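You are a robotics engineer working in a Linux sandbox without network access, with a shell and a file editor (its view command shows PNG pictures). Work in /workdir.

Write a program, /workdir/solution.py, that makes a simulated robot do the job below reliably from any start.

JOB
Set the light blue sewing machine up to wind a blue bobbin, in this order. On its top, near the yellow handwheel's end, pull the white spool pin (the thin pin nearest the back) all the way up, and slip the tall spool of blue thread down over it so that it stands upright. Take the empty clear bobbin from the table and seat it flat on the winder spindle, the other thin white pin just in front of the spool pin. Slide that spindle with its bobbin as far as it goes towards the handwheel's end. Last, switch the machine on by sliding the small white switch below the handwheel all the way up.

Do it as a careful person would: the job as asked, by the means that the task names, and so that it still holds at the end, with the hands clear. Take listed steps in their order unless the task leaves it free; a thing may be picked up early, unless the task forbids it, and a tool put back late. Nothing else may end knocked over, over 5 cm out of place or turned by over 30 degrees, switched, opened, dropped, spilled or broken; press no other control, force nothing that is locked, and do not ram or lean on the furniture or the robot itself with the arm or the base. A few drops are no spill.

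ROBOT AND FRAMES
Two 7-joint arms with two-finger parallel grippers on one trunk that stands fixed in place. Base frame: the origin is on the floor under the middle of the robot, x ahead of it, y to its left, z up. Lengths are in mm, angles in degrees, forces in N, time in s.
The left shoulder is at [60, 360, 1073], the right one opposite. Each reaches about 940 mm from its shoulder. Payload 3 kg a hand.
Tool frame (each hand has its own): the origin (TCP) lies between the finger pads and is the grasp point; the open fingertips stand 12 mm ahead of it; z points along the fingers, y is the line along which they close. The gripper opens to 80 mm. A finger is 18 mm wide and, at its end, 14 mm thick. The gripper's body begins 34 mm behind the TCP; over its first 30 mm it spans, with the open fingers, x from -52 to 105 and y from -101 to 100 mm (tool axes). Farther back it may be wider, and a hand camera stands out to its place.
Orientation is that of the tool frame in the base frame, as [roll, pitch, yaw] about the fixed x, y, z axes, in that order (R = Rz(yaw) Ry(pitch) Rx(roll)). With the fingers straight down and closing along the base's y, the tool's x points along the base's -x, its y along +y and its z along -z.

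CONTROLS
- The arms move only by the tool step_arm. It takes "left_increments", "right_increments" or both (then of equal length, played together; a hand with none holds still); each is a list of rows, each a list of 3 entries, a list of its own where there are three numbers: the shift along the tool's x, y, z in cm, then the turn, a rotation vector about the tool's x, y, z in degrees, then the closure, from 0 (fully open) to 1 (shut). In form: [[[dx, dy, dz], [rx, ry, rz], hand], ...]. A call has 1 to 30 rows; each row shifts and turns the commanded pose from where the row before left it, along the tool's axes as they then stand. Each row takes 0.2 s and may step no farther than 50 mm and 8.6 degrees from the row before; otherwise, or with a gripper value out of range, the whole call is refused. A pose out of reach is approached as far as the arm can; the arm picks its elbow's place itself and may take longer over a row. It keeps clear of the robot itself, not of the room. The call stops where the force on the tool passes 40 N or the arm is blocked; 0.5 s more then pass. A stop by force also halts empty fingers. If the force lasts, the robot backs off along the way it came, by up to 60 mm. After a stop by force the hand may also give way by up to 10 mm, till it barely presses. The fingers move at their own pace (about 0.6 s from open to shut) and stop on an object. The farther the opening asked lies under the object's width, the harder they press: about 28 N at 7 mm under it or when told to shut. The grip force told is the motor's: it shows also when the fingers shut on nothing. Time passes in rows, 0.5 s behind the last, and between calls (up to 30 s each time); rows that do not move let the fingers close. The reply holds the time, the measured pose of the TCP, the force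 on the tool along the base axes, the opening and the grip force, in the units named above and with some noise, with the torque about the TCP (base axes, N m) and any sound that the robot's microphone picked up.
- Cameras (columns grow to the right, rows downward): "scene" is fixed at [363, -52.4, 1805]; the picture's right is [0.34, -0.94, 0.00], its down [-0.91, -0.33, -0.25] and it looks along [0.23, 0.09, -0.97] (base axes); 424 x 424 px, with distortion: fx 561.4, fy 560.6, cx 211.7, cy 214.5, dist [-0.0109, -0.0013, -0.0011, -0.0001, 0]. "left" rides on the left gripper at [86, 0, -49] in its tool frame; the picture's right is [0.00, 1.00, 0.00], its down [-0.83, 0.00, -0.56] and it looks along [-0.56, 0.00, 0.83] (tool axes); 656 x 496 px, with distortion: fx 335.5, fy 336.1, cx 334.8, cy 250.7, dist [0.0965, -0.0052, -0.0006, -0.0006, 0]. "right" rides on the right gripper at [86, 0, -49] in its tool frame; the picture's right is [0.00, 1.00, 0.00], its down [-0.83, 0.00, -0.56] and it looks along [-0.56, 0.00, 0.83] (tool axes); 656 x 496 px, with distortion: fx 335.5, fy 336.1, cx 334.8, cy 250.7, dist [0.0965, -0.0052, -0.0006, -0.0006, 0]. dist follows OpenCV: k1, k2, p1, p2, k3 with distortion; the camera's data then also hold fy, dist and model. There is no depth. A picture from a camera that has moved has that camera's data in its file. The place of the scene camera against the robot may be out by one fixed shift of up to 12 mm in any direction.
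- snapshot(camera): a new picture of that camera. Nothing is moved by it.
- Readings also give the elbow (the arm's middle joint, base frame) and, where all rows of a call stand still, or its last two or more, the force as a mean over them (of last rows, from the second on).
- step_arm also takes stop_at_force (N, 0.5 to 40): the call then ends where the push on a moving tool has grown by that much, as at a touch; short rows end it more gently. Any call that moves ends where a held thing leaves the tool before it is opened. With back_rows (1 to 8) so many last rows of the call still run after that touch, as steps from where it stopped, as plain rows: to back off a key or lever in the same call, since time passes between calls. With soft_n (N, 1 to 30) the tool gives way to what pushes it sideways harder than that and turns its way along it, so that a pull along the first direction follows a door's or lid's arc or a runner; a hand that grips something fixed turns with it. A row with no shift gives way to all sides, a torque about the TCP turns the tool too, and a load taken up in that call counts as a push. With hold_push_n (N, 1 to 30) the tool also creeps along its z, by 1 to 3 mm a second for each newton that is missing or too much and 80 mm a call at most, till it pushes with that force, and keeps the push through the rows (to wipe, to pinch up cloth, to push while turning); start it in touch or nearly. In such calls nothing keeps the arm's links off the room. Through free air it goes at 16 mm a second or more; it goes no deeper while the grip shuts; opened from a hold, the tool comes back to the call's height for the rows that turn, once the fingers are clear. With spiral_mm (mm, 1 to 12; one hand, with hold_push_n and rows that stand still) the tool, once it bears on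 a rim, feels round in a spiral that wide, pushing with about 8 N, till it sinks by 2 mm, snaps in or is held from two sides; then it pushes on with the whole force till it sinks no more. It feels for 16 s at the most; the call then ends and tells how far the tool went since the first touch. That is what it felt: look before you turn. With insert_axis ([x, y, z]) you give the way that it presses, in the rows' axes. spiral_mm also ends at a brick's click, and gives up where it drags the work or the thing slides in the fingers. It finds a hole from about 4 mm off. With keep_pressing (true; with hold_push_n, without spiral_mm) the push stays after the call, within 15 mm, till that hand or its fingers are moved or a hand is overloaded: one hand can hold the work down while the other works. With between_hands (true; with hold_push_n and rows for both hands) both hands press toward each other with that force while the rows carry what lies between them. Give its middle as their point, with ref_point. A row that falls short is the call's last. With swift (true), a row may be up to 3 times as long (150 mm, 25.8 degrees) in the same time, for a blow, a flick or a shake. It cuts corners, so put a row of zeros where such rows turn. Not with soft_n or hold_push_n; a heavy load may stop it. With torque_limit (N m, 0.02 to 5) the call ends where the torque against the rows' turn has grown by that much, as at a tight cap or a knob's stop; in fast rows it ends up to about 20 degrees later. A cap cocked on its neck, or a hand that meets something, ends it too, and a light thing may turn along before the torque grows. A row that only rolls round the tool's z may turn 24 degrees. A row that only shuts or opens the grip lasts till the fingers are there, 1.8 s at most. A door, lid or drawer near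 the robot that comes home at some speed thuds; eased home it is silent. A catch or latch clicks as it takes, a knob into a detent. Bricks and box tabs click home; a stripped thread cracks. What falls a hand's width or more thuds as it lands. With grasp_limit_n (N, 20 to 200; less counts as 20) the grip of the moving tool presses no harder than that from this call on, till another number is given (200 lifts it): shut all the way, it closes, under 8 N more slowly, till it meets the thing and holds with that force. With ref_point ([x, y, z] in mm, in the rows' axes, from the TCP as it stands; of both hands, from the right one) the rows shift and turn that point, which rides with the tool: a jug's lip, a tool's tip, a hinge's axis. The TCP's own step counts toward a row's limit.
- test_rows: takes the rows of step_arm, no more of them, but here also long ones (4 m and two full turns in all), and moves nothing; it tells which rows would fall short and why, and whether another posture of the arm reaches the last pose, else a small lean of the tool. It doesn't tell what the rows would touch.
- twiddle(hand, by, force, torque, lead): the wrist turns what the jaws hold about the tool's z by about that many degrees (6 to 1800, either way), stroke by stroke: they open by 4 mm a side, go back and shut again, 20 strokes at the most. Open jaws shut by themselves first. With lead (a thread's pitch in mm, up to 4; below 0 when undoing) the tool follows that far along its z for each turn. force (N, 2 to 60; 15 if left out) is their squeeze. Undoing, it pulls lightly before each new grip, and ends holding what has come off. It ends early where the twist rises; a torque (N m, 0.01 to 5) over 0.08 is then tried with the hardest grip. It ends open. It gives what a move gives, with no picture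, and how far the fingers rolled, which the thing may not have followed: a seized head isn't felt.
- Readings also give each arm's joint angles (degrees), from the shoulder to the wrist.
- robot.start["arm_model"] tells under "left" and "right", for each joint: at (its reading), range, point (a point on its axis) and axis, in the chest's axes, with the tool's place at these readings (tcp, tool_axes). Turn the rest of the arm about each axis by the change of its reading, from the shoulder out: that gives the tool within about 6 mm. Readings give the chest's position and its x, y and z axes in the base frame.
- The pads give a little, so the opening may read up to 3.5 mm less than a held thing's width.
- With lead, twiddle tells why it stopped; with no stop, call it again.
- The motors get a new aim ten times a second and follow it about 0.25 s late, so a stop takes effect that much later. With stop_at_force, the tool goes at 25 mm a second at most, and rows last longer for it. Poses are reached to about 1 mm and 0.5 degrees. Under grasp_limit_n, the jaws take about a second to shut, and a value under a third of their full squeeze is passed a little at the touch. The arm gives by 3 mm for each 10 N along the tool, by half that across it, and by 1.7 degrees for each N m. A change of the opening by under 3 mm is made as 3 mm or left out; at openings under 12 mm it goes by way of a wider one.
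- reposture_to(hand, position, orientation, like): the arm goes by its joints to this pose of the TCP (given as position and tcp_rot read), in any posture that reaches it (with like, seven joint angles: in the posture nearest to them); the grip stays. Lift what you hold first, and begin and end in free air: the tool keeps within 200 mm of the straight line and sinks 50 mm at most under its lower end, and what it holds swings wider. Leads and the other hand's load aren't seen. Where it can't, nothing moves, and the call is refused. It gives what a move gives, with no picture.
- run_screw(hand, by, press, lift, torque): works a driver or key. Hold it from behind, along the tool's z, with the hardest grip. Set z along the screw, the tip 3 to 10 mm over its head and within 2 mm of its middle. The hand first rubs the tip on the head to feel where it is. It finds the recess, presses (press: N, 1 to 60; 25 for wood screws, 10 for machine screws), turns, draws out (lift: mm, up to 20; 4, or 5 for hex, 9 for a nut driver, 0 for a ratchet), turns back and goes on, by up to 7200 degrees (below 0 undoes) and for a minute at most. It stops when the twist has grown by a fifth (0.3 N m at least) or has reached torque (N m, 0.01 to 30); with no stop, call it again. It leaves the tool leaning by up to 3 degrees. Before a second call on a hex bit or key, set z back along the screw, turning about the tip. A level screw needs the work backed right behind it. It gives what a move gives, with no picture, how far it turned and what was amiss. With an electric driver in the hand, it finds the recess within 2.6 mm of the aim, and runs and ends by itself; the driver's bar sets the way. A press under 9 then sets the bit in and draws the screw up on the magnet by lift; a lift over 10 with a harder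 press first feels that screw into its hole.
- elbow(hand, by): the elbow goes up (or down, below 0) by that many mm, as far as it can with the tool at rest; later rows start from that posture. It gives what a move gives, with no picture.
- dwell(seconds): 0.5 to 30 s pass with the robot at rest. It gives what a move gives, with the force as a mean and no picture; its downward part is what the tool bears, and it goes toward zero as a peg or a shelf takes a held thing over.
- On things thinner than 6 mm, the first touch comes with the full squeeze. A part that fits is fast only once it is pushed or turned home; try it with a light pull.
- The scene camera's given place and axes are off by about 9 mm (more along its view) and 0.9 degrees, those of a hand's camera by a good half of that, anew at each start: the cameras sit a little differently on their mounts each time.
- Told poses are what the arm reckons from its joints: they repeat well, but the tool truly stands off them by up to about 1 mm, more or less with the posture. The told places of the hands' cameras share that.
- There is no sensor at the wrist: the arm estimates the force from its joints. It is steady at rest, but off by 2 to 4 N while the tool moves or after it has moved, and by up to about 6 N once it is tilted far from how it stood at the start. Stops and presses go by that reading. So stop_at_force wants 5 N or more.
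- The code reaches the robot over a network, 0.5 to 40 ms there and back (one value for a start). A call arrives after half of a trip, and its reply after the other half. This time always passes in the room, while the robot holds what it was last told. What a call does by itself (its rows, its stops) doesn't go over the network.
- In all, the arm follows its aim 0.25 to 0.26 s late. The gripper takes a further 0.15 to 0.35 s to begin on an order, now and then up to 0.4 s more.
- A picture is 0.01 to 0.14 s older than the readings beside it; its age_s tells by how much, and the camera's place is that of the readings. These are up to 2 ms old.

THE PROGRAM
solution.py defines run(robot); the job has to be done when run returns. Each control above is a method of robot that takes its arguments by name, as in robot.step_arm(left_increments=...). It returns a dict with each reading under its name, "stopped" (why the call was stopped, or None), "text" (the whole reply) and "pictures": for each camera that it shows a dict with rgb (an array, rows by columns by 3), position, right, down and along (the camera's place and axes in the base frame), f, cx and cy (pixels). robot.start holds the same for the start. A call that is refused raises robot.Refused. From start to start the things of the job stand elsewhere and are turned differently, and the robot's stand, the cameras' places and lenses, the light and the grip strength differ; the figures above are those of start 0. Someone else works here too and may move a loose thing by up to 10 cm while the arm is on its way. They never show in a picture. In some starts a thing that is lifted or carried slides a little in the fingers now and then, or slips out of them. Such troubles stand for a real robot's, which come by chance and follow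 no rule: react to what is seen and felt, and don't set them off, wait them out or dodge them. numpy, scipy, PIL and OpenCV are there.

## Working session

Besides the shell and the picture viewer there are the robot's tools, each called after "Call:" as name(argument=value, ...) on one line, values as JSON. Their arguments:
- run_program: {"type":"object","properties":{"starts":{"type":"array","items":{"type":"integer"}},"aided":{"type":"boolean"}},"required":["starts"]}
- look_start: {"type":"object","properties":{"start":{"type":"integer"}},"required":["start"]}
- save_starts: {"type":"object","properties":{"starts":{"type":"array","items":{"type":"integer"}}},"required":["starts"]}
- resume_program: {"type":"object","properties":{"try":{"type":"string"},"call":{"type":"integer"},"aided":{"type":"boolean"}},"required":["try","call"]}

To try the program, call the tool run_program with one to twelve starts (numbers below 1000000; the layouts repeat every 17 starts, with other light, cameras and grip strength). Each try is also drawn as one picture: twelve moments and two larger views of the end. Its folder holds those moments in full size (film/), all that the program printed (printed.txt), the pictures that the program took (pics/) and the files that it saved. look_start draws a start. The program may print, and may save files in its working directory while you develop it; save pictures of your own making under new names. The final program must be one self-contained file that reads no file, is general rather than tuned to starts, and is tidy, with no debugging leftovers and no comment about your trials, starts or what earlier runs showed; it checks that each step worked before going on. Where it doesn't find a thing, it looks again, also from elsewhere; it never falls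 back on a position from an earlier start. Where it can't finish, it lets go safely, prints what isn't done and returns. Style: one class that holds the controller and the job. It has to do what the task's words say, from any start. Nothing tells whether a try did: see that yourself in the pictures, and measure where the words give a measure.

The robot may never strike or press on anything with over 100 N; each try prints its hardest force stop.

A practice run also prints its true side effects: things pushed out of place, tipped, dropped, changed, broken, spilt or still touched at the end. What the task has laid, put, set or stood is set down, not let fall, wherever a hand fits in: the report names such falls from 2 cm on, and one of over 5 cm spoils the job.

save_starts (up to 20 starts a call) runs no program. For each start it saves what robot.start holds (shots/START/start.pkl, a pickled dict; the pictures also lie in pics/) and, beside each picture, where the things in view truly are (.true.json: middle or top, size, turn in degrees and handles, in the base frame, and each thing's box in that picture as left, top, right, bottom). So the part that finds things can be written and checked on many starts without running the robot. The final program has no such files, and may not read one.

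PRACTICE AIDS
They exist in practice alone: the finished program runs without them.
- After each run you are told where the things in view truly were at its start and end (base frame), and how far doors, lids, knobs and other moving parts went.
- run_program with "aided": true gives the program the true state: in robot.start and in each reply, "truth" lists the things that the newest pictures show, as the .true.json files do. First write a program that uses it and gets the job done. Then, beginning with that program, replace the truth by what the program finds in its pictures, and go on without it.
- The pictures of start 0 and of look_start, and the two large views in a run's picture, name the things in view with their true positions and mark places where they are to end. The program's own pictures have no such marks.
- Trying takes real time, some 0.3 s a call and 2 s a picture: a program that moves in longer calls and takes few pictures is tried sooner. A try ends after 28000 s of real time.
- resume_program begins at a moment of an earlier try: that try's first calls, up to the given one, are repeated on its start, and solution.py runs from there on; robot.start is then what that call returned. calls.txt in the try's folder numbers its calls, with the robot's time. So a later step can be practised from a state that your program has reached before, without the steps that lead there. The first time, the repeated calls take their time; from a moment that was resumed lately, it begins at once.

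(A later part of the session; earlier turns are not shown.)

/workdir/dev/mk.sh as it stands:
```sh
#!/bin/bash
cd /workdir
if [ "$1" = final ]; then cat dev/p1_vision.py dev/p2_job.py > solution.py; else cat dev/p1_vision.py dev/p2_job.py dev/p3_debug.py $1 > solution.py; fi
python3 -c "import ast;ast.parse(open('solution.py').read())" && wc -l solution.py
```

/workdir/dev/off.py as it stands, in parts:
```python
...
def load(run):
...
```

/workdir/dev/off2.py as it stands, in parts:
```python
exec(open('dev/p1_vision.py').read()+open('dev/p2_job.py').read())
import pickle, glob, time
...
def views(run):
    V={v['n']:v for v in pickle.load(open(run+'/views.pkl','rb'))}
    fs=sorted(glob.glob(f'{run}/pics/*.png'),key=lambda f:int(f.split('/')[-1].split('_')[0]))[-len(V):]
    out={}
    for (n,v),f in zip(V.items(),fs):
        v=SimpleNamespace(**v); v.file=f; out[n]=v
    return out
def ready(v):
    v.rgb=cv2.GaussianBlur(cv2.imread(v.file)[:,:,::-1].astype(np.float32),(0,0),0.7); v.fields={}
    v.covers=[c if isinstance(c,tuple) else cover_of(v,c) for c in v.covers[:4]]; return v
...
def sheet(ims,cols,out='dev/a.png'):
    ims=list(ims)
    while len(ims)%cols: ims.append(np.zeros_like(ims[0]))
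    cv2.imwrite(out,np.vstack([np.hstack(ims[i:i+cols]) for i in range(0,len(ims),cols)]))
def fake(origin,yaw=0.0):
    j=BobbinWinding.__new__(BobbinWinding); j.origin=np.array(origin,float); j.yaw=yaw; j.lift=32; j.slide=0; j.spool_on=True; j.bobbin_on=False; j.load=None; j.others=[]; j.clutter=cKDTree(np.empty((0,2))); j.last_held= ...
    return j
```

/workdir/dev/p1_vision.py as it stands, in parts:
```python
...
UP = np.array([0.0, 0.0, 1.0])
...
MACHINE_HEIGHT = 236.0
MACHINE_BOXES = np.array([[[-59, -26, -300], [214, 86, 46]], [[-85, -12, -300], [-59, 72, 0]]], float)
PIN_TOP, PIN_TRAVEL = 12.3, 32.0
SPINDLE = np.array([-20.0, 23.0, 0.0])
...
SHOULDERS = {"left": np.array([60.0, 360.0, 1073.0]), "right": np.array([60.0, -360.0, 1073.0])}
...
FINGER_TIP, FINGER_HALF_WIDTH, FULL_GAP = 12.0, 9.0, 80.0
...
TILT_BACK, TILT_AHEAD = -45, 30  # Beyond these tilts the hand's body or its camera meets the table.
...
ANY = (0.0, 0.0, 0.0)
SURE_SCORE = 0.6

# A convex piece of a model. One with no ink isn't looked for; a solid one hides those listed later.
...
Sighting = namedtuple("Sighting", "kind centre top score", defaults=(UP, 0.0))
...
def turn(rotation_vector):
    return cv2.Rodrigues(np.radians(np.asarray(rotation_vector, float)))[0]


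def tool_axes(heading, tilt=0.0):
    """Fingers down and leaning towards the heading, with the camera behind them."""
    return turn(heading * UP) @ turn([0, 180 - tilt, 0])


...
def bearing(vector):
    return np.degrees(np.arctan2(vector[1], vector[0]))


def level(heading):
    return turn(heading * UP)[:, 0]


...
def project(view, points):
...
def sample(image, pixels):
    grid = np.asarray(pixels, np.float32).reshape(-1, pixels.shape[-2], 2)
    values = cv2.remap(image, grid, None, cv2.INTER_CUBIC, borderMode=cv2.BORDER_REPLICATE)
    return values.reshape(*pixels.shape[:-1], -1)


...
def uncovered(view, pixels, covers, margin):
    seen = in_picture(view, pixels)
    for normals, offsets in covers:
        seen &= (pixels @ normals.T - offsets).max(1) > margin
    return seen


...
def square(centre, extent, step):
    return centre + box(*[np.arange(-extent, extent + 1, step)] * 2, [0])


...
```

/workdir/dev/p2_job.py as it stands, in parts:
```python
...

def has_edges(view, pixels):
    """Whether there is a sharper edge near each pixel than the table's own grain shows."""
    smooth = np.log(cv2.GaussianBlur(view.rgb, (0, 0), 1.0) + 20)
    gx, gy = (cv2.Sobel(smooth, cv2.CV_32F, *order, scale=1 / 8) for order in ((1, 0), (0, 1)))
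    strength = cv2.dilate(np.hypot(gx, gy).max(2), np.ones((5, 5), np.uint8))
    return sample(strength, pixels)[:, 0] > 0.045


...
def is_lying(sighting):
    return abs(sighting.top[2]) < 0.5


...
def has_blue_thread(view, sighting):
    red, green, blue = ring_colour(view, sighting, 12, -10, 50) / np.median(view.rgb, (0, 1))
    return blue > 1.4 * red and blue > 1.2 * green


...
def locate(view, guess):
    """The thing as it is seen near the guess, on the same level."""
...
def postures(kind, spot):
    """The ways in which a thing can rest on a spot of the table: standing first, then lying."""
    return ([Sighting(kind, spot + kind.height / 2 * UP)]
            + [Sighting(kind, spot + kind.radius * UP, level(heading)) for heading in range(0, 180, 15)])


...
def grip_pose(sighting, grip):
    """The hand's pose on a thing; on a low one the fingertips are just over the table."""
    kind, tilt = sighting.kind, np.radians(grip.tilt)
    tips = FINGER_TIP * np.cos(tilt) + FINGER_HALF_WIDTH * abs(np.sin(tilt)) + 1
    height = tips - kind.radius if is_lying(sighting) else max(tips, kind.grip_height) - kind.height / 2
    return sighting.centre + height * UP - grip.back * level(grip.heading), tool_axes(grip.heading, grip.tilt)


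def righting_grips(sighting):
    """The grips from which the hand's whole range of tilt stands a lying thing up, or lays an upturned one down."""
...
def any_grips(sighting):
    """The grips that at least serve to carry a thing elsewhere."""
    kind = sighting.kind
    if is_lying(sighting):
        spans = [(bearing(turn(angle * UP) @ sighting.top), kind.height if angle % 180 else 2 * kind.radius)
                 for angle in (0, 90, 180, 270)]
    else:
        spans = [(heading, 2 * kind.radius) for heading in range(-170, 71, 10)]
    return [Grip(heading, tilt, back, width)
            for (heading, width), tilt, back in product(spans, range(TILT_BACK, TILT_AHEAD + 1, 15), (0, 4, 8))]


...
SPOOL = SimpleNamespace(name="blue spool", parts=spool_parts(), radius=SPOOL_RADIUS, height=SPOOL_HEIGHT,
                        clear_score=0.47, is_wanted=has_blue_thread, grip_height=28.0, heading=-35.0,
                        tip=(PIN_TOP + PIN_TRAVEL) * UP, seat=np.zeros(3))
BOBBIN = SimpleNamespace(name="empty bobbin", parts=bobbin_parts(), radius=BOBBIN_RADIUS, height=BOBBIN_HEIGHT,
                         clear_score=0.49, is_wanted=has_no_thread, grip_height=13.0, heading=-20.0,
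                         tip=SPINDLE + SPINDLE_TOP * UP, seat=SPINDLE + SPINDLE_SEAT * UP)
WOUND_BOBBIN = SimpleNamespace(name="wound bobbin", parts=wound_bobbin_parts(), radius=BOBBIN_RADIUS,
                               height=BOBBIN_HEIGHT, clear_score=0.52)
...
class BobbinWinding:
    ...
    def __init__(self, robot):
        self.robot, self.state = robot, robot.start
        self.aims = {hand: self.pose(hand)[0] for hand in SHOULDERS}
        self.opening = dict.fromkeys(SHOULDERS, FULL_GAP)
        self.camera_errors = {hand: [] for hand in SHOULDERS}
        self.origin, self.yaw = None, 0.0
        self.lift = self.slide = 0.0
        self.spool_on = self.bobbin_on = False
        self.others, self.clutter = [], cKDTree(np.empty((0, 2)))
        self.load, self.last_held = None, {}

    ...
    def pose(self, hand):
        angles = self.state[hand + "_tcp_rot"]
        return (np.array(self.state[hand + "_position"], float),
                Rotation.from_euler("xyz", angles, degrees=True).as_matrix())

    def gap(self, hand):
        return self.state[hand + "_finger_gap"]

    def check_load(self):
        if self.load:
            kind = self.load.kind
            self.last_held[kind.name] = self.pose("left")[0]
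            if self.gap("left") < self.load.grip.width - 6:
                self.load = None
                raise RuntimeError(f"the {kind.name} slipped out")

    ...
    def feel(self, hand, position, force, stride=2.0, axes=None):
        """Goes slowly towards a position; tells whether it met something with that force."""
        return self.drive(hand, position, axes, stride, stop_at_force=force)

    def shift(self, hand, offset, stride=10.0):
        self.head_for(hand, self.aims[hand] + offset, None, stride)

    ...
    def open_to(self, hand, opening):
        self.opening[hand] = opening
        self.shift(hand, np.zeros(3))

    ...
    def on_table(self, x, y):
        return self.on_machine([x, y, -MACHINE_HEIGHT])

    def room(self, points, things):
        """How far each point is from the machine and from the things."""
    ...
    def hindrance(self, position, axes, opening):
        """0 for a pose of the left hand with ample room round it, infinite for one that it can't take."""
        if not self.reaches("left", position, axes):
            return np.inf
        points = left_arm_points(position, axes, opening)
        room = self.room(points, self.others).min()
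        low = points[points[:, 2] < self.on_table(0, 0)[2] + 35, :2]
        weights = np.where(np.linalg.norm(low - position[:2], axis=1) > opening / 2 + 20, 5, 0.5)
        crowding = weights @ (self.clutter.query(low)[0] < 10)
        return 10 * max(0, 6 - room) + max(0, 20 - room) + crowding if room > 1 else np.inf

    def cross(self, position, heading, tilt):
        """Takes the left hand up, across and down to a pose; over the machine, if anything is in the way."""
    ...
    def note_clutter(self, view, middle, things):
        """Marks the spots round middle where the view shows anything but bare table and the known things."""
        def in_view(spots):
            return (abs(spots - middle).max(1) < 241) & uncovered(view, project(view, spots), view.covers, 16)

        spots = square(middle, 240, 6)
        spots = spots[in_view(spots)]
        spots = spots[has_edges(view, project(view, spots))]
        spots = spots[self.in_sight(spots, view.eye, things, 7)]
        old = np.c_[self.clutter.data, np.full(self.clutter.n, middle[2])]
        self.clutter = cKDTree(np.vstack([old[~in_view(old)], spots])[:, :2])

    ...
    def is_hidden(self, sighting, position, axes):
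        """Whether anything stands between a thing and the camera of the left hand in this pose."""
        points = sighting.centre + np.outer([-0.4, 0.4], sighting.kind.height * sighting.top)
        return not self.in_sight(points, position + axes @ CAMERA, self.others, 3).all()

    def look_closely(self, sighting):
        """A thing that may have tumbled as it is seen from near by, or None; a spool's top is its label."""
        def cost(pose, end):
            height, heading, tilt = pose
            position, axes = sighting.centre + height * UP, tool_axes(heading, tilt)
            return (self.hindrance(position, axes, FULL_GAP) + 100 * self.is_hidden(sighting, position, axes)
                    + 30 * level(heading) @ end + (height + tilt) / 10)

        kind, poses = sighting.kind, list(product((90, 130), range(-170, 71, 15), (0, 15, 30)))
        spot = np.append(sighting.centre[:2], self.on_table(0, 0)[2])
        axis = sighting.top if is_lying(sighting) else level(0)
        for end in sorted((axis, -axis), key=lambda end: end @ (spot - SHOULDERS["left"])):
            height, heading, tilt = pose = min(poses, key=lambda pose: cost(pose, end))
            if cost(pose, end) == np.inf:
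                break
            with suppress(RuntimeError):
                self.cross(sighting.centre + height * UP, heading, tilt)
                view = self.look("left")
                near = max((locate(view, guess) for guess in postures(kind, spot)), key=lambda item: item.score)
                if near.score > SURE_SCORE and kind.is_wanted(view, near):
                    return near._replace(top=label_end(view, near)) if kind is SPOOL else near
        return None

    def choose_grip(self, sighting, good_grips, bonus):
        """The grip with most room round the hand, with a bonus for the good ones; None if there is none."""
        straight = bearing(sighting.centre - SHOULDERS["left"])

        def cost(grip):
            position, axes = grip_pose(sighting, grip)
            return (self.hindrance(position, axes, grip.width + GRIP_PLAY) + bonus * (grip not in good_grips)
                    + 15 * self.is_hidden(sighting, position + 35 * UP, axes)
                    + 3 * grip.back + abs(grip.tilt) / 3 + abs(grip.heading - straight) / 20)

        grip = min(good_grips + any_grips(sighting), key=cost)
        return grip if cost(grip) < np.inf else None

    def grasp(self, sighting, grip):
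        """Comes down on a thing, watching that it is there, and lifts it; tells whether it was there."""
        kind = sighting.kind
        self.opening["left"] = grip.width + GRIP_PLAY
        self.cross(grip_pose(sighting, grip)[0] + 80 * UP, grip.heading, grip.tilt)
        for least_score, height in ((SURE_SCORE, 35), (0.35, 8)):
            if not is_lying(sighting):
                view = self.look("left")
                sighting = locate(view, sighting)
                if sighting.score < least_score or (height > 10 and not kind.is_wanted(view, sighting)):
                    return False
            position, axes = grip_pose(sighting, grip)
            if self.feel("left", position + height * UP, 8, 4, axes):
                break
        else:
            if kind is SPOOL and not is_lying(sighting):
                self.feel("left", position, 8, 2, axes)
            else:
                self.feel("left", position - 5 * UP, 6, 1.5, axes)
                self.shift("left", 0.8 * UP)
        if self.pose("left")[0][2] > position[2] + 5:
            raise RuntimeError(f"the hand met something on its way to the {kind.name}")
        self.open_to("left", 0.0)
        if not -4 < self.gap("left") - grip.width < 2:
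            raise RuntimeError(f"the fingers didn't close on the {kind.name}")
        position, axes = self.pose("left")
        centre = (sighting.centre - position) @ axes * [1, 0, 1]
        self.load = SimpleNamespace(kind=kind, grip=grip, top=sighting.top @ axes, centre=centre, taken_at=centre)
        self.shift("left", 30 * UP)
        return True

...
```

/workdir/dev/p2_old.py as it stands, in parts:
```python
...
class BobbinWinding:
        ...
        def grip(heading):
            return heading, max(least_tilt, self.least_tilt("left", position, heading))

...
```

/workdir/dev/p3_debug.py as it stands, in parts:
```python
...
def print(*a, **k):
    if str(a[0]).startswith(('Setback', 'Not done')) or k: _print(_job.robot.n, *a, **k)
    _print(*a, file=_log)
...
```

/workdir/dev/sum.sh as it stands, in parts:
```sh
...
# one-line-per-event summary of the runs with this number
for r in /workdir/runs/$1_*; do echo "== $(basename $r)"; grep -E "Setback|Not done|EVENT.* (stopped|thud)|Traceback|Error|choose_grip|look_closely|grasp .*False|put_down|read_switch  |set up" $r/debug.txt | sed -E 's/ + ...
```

View /workdir/dev/a.png

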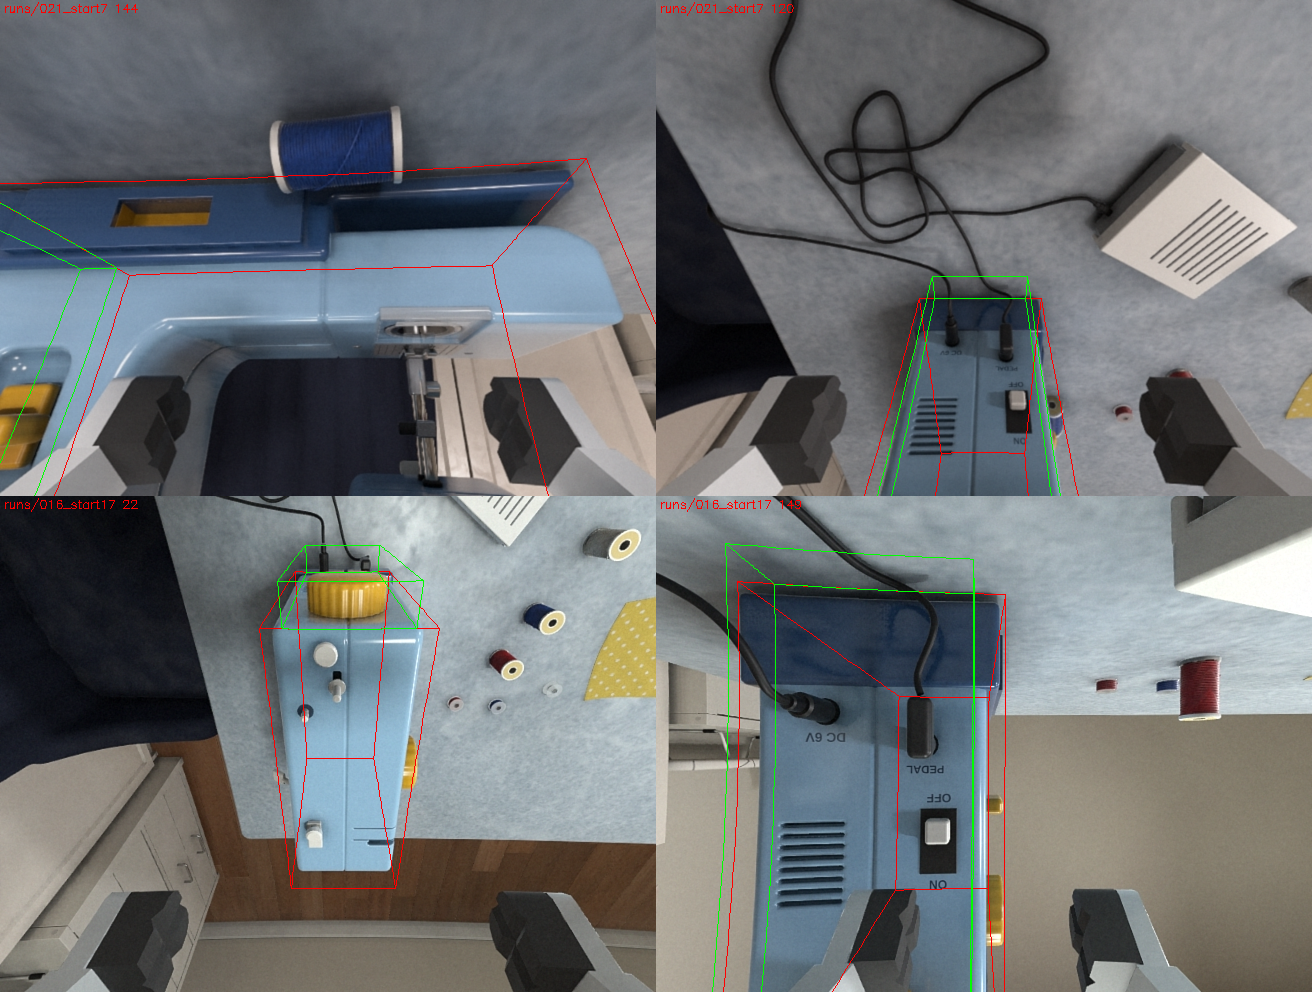

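```bash
cd /workdir; grep -E "fit locate pic (144|149|163|175) " runs/021_start7/debug.txt | sort -k5,5n -k11,11r | awk '{print $4,$5,$6,$7,$8,$9,$10,$11,$12}' | sort -t']' -k2,2r | head -5; grep -E "Setback|EVENT|choose_grip|look_closely|grasp |put_down|  ! " runs/021_start7/debug.txt | sed -E 's/ +/ /g; s/^ ?([0-9]+) [0-9.]+ /\1 /; s/choose_grip/G/; s/look_closely/LC/; s/\[grips\] //; s/Grip//; s/cpu [0-9.]+//; s/stopped in row .*//;' | cut -c1-100 | sed -n 27,62p | tr '\n' '|'; echo; grep -E "^41[0-9] " runs/021_start7/debug.txt | cut -c1-200; for s in 3 4; do grep -B2 -A3 -E "EVENT.*stopped" runs/021_start$s/debug.txt | cut -c1-220; done
```

```text
175 [763.32 -52.79 762.14 -8.68] 0.58   
149 [763.22 -52.65 762.2 -8.2 ] 0.58  
144 [763.2 -52.71 762.25 -7.99] 0.56   
163 [763.03 -53.8 762.8 5.14] 0.55   
175 [763.25 -54.02 762.81 4.98] 0.55   
Setback: the blue spool wasn't found within reach|230 step_arm EVENT click None| ! cross [760.78 -54.27 853.02] -95 30 the left hand met something on its way down|235 LC b(761,-54,763 L4 0.74) -> None | ! cross [761.23 -54.57 853. ] -95 30 the left hand met something on its way down| ! cross [761.23 -54.57 853. ] -95 30 the left hand met something on its way down|245 LC b(761,-55,763 L4 0.73) -> None |293 LC b(763,-49,763 L-1 0.66) -> None |302 LC b(763,-49,763 L10 0.66) -> b(762,-53,763 L2 0.61) |302 G b(762,-53,763 L2 0.61) 40 -> (h-88 t30 b8 w44) |311 grasp b(762,-53,763 L2 0.61) (h-88 t30 b8 w44) -> True |319 put_down 30 -> None |328 LC b(626,84,763 L32 0.71) -> b(627,84,763 L-148 0.77) |328 G b(627,84,763 L-148 0.77) 100 -> (h-58 t0 b0 w44) |337 grasp b(627,84,763 L-148 0.77) (h-58 t0 b0 w44) -> True |341 step_arm EVENT thud | ! feel left [640.55 93.17 838.85] 10 5 h-160/t0.0 the blue spool slipped out| ! cross [640.55 93.17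 838.85] -160 0 the blue spool slipped out| ! put_down 0 the blue spool slipped out|Setback: the blue spool slipped out|356 LC b(606,91,763 L148 0.69) -> b(606,91,763 L148 0.73) |356 G b(606,91,763 L148 0.73) 40 -> (h-32 t0 b0 w26) |365 grasp b(606,91,763 L148 0.73) (h-32 t0 b0 w26) -> True |373 put_down 0 -> None |383 LC b(599,53,763 L60 0.78) -> b(600,52,763 L60 0.77) |383 G b(600,52,763 L60 0.77) 100 -> (h-120 t30 b0 w26) |393 grasp b(600,52,763 L60 0.77) (h-120 t30 b0 w26) -> True |397 step_arm EVENT thud, thud | ! cross [639.35 113.5 850.24] 60 -45 the blue spool slipped out| ! put_down -45 the blue spool slipped out|Setback: the blue spool slipped out|412 LC b(581,77,763 L34 0.70) -> b(581,77,763 L34 0.72) |412 G b(581,77,763 L34 0.72) 40 -> (h-56 t-15 b0 w44) | ! grasp b(581,77,763 L34 0.72) (h-56 t-15 b0 w44) the hand met something on its way to the blue spo|Setback: the hand met something on its way to the blue spool|431 LC b(580,78,763 L34 0.72) -> b(581,77,763 L34 0.70) |
410 1094.2 feel left [580.64  77.13 853.24] 10 5 h40/t0.0 -> False | at [580.4, 76.6, 853.2] F [1.8, -2.5, 2.9] gap 79.9  
410 1094.2 cross [580.64  77.13 853.24] 40 0 -> None  
412 1095.3 look_closely b(581,77,763 L34 0.70) -> b(581,77,763 L34 0.72)  
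412 1095.3 choose_grip b(581,77,763 L34 0.72) [grips] 40 -> Grip(h-56 t-15 b0 w44)  
415 1103.4 feel left [581.19  77.23 844.9 ] 10 5 h-56/t15.0 -> False | at [580.6, 76.6, 844.2] F [0.8, -1.8, 3.0] gap 56.0  
415 1103.4 cross [581.19  77.23 844.9 ] -55.66 -15 -> None  
416 1106.4 feel left [581.19  77.23 799.9 ] 8 4 h-56/t15.0 -> False | at [581.6, 77.9, 800.6] F [1.7, -1.7, 2.6] gap 56.0  
417 1108.2 feel left [581.19  77.23 772.9 ] 8 4 h-56/t15.0 -> True | at [581.5, 77.4, 785.6] F [4.4, -0.2, 5.4] gap 56.0 stopped in row 6  
124  216.3 feel left [467.35 135.97 796.8 ] 8 4 h5/t0.0 -> False | at [467.5, 135.4, 797.1] F [1.8, 0.6, 0.8] gap 55.9  
125  218.2 feel left [467.35 135.97 769.8 ] 8 4 h5/t0.0 -> False | at [467.4, 136.2, 769.8] F [0.0, 0.2, 0.7] gap 55.9  
126 step_arm EVENT None stopped in row 7 (left hand): the force on the tool passed its limit at 40 N (the readings are from after the stop); the commanded pose is now the measured one
126  220.1 feel left [467.35 135.97 756.8 ] 6 1.50 h5/t0.0 -> True | at [467.5, 136.9, 762.2] F [0.9, -0.2, 0.3] gap 55.9 stopped in row 7  
128  222.4 open_to left 0.00 -> None | at [467.4, 137.1, 762.5] F [0.7, -0.6, 0.5] gap 43.7  
129  223.6 grasp b(467,136,762 L-85 0.90) Grip(h5 t0 b0 w44) -> True  
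 96  162.5 feel left [433.74 128.31 797.48] 8 4 h-33/t0.0 -> False | at [433.4, 128.0, 796.9] F [1.2, -1.6, -0.1] gap 55.5  
 97  164.4 feel left [433.74 128.31 770.48] 8 4 h-33/t0.0 -> False | at [433.2, 128.9, 770.2] F [1.2, -0.4, 1.5] gap 55.5  
 98 step_arm EVENT None stopped in row 7 (left hand): the force on the tool passed its limit at 40 N (the readings are from after the stop); the commanded pose is now the measured one
 98  166.3 feel left [433.74 128.31 757.48] 6 1.50 h-33/t0.0 -> True | at [433.5, 128.3, 762.4] F [0.7, -0.6, 0.4] gap 55.5 stopped in row 7  
100  168.1 open_to left 0.00 -> None | at [433.8, 128.4, 763.6] F [0.7, 0.2, 0.1] gap 43.9  
101  169.2 grasp b(434,128,762 L57 0.81) Grip(h-33 t0 b0 w44) -> True  
```

```bash
cd /workdir; cat > dev/t21.py <<'EOF'
exec(open('dev/off2.py').read())
import sys
ims=[]
for run,n in (('runs/021_start16',45),('runs/021_start7',45),('runs/021_start11',45),('runs/021_start3',45),('runs/021_start9',50),('runs/021_start2',50),('runs/016_start19',48),('runs/016_start21',45), ('runs/016_start14',45)):
    V=views(run); L=[k for k,v in V.items() if 'left' in v.file and k>40]; v=ready(V[L[0]])
    middle=v.origin+[-150,230,-236]
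    spots=square(middle,240,6); uv=project(v,spots); ok=uncovered(v,uv,v.covers,16); spots,uv=spots[ok],uv[ok]
    c=np.log(sample(cv2.GaussianBlur(v.rgb,(0,0),2),uv)+5); c-=np.median(c,0)
    tint=np.ptp(c,axis=1); bright=c.mean(1)
    im=cv2.imread(v.file); e=has_edges(v,uv)
    for p,t,b,ee in zip(uv,tint,bright,e):
        col=(0,0,255) if t>0.3 else (255,0,255) if t>0.2 else (0,255,0) if b>0.35 else (0,255,255) if b>0.25 else (255,0,0) if ee else None
        if col: cv2.circle(im,tuple(np.round(p).astype(int)),2,col,-1)
    ims.append(cv2.resize(im,None,fx=0.66,fy=0.66,interpolation=cv2.INTER_AREA))
sheet(ims,3)
EOF
python3 dev/t21.py
```

```text
(no output)
```

View /workdir/dev/a.png

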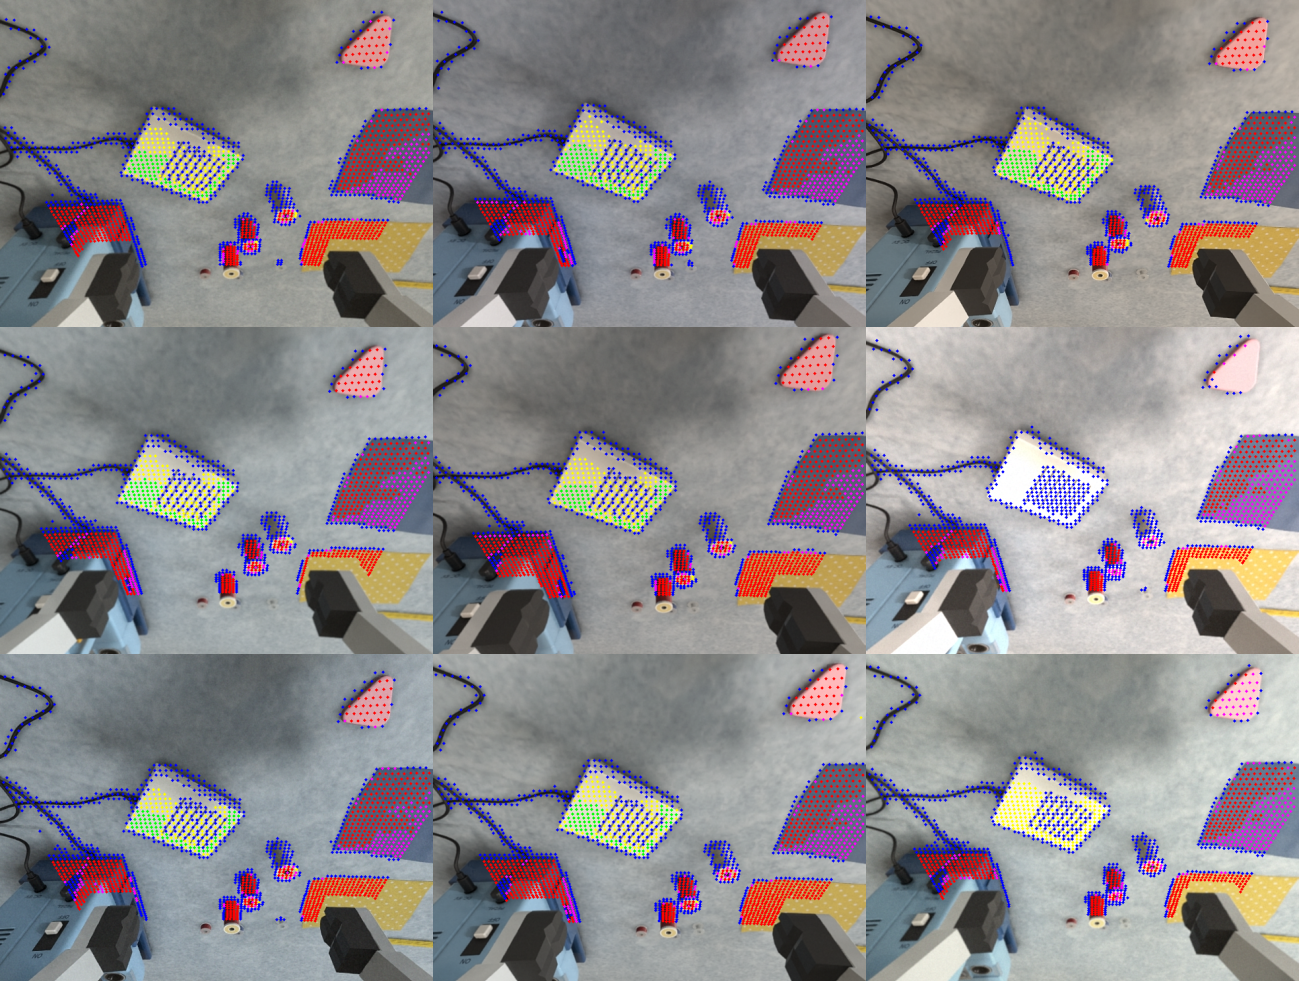

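```bash
cd /workdir; cat > dev/t22.py <<'EOF'
exec(open('dev/off2.py').read())
import re
for run in sorted(glob.glob('runs/019_*')+glob.glob('runs/021_*')):
    V=None; out=[]; seen=[]
    for line in open(run+'/debug.txt'):
        m=re.match(r'\s*(\d+)\s+\S+ look_closely b\((-?\d+),(-?\d+),\d+.*?\) -> None',line)
        if not m: continue
        n,x,y=map(int,m.groups())
        if sum(np.hypot(x-a,y-b)<15 for a,b in seen)>=2: continue
        seen.append((x,y))
        V=V or views(run)
        for k in [k for k in V if n-6<=k<=n]:
            v=ready(V[k]); spot=np.array([x,y,v.origin[2]-236.])
            near=max((locate(v,g) for g in postures(SPOOL,spot)),key=lambda s:s.score)
            if near.score>0.38: out.append(f'{k}:({x},{y}) {near.score:.2f} {"B" if has_blue_thread(v,near) else "-"}')
    if out: print(run[5:],*out)
EOF
python3 dev/t22.py
```

```text
021_start11 150:(772,231) 0.43 B 169:(773,227) 0.44 B 387:(733,271) 0.39 B 650:(733,269) 0.39 B
021_start7 75:(760,-54) 0.70 B 85:(760,-54) 0.73 B
021_start9 117:(934,-39) 0.79 B 230:(935,-39) 0.82 B
```

```bash
cd /workdir; python3 - <<'EOF'
def sub(path, old, new, n=1):
    s = open(path).read()
    assert s.count(old) == n, (s.count(old), old)
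    open(path, 'w').write(s.replace(old, new))
p1, p2 = 'dev/p1_vision.py', 'dev/p2_job.py'
sub(p1, "MACHINE_BOXES = np.array([[[-59, -26, -300], [214, 86, 46]], [[-85, -12, -300], [-59, 72, 0]]], float)\n",
'''MACHINE_BOXES = np.array([[[-59, -26, -300], [214, 86, 16]],  # body
                          [[-85, -12, -300], [-59, 72, 0]],  # handwheel and plugs
                          [[-24, 0, -300], [104, 96, -12]],  # stitch dial and reverse lever
                          [[-55, -15, -300], [15, 35, 46]]], float)  # posts
''')
sub(p1, "SURE_SCORE = 0.6\n", "")
sub(p2, '''def has_edges(view, pixels):
    """Whether there is a sharper edge near each pixel than the table's own grain shows."""
''', '''def is_bare(view, pixels):
    """Whether each pixel has the table's tint, and no sharper edge near it than the table's own grain."""
''')
sub(p2, '''    return sample(strength, pixels)[:, 0] > 0.045
''', '''    colour = sample(smooth, pixels)
    return (sample(strength, pixels)[:, 0] < 0.045) & (np.ptp(colour - np.median(colour, 0), axis=1) < 0.16)
''')
sub(p2, "spots = spots[has_edges(view, project(view, spots))]", "spots = spots[~is_bare(view, project(view, spots))]")
sub(p2, '''    tips = FINGER_TIP * np.cos(tilt) + FINGER_HALF_WIDTH * abs(np.sin(tilt)) + 1
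    height = tips - kind.radius if is_lying(sighting) else max(tips, kind.grip_height) - kind.height / 2
''', '''    tips = FINGER_TIP * np.cos(tilt) + FINGER_HALF_WIDTH * abs(np.sin(tilt))
    height = tips + 3.5 - kind.radius if is_lying(sighting) else max(tips + 1, kind.grip_height) - kind.height / 2
''')
sub(p2, '''    """The grips that at least serve to carry a thing elsewhere."""
    kind = sighting.kind
    if is_lying(sighting):
        spans = [(bearing(turn(angle * UP) @ sighting.top), kind.height if angle % 180 else 2 * kind.radius)
                 for angle in (0, 90, 180, 270)]
''', '''    """The grips that at least serve to carry a thing elsewhere; a lying one may be taken askew."""
    kind = sighting.kind
    if is_lying(sighting):
        spans = [(bearing(turn(angle * UP) @ sighting.top), abs(level(angle)) @ [2 * kind.radius, kind.height, 0])
                 for angle in range(0, 360, 15)]
''')
sub(p2, "clear_score=0.47, is_wanted=has_blue_thread, grip_height=28.0, heading=-35.0,", "clear_score=0.47, sure_score=0.47, is_wanted=has_blue_thread, grip_height=28.0, heading=-35.0,")
sub(p2, "clear_score=0.49, is_wanted=has_no_thread, grip_height=13.0, heading=-20.0,", "clear_score=0.49, sure_score=0.6, is_wanted=has_no_thread, grip_height=13.0, heading=-20.0,")
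sub(p2, "near.score > SURE_SCORE", "near.score > kind.sure_score")
sub(p2, "((SURE_SCORE, 35), (0.35, 8))", "((kind.sure_score, 35), (0.35, 8))")
sub(p2, "self.load, self.last_held = None, {}", "self.load, self.last_held, self.failed_grips = None, {}, []")
sub(p2, 'if self.gap("left") < self.load.grip.width - 6:', 'if self.gap("left") < min(2 * kind.radius, kind.height) - 5:')
sub(p2, "> opening / 2 + 20, 5, 0.5)", "> opening / 2 + 20, 5, 1.5)")
sub(p2, '''        def cost(pose, end):
            height, heading, tilt = pose
            position, axes = sighting.centre + height * UP, tool_axes(heading, tilt)
''', '''        def place(height, heading, tilt):
            return sighting.centre + height * UP - tilt * level(heading)

        def cost(pose, end):
            height, heading, tilt = pose
            position, axes = place(*pose), tool_axes(heading, tilt)
''')
sub(p2, '''            height, heading, tilt = pose = min(poses, key=lambda pose: cost(pose, end))
''', '''            pose = min(poses, key=lambda pose: cost(pose, end))
''')
sub(p2, "self.cross(sighting.centre + height * UP, heading, tilt)", "self.cross(place(*pose), *pose[1:])")
sub(p2, '''                    + 15 * self.is_hidden(sighting, position + 35 * UP, axes)
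                    + 3 * grip.back + abs(grip.tilt) / 3 + abs(grip.heading - straight) / 20)
''', '''                    + 100 * sum(abs(grip.heading - failed.heading) < 25 for failed in self.failed_grips)
                    + 15 * self.is_hidden(sighting, position + 35 * UP, axes) + abs(grip.heading - straight) / 20
                    + 3 * grip.back + abs(grip.tilt) / 3 + abs(grip.width - 2 * sighting.kind.radius) / 2)
''')
sub(p2, '''            if kind is SPOOL and not is_lying(sighting):
                self.feel("left", position, 8, 2, axes)
            else:
                self.feel("left", position - 5 * UP, 6, 1.5, axes)
                self.shift("left", 0.8 * UP)
        if self.pose("left")[0][2] > position[2] + 5:
            raise RuntimeError(f"the hand met something on its way to the {kind.name}")
        self.open_to("left", 0.0)
        if not -4 < self.gap("left") - grip.width < 2:
            raise RuntimeError(f"the fingers didn't close on the {kind.name}")
        position, axes = self.pose("left")
''', '''            if kind is SPOOL or is_lying(sighting):
                self.feel("left", position, 8, 2, axes)
            else:
                on_cloth = self.clutter.query(position[:2])[0] < 25
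                self.feel("left", position - 5 * UP, 6, 1, axes)
                self.shift("left", (2.0 if on_cloth else 0.8) * UP)
        self.failed_grips.append(grip)
        if self.pose("left")[0][2] > position[2] + 5:
            raise RuntimeError(f"the hand met something on its way to the {kind.name}")
        self.open_to("left", 0.0)
        least = min(2 * kind.radius, kind.height) if is_lying(sighting) else 2 * kind.radius
        if not least - 4 < self.gap("left") < grip.width + 2:
            raise RuntimeError(f"the fingers didn't close on the {kind.name}")
        self.failed_grips.clear()
        position, axes = self.pose("left")
''')
EOF
sed -i 's/j.last_held={}/j.last_held={}; j.failed_grips=[]/' dev/off2.py
cat > dev/t23.py <<'EOF'
exec(open('dev/off2.py').read())
import sys
rng=np.random.default_rng(1); res=[]
t0=time.time()
for k in range(150):
    o=np.array([rng.choice([650,700]),rng.choice([-117,-167,-217]),986.]); j=fake(o)
    T=lambda kind,x,y: Sighting(kind,j.on_table(x,y)+kind.height/2*UP)
    j.others=[T(SPOOL,-75,307),T(SPOOL,50,242),T(WOUND_BOBBIN,120,257),T(WOUND_BOBBIN,115,197),T(BOBBIN,105,317)]
    kind=SPOOL
    while True:
        x,y=np.array([-15,240])+rng.normal(0,100,2); s=Sighting(kind,j.on_table(x,y)+kind.radius*UP,level(rng.uniform(0,360)))
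        pts=s.centre+np.outer([-0.3,0,0.3],s.top*kind.height)
        if y>90 and j.room(pts,j.others).min()>kind.radius: break
    g=j.choose_grip(s,righting_grips(s),40)
    res.append(g is not None)
    if g is None: print(o[:2],np.round([x,y]),'r',round(np.linalg.norm((s.centre-SHOULDERS['left'])[:2])),'axis',round(bearing(s.top)%180))
print(np.mean(res),(time.time()-t0)/150)
EOF
python3 dev/t23.py
```

```text
[ 650. -167.] [197. 129.] r 882 axis 100
[ 700. -117.] [199. 150.] r 900 axis 141
[ 700. -117.] [272. 328.] r 924 axis 38
[ 650. -217.] [187. 134.] r 895 axis 104
[ 650. -167.] [295. 170.] r 954 axis 168
[ 650. -117.] [103. 140.] r 771 axis 177
[ 700. -217.] [ 89. 161.] r 840 axis 40
0.9533333333333334 0.15823081334431965
```

```bash
cd /workdir; python3 - <<'EOF'
def sub(path, old, new, n=1):
    s = open(path).read()
    assert s.count(old) == n, (s.count(old), old)
    open(path, 'w').write(s.replace(old, new))
p1, p2 = 'dev/p1_vision.py', 'dev/p2_job.py'
sub(p2, '''        self.failed_grips.append(grip)
        if self.pose("left")[0][2] > position[2] + 5:
''', '''        if self.pose("left")[0][2] > position[2] + 5:
            self.failed_grips.append(grip)
''')
sub(p2, "range(TILT_BACK, TILT_AHEAD + 1, 15), (0, 4, 8))]", "np.linspace(TILT_BACK, TILT_AHEAD, 11), (0, 4, 8))]")
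EOF
python3 dev/t23.py | tail -3; sed -i "s/^_WHICH, _SEED = .*/_WHICH, _SEED = 'b', 20/" dev/x4.py; echo 'BobbinWinding.mount_bobbin = lambda self: None' >> dev/x4.py; dev/mk.sh dev/x4.py
```

```text
[ 650. -117.] [103. 140.] r 771 axis 177
[ 700. -217.] [ 89. 161.] r 840 axis 40
0.9533333333333334 0.28746283531188965
1410 solution.py
```

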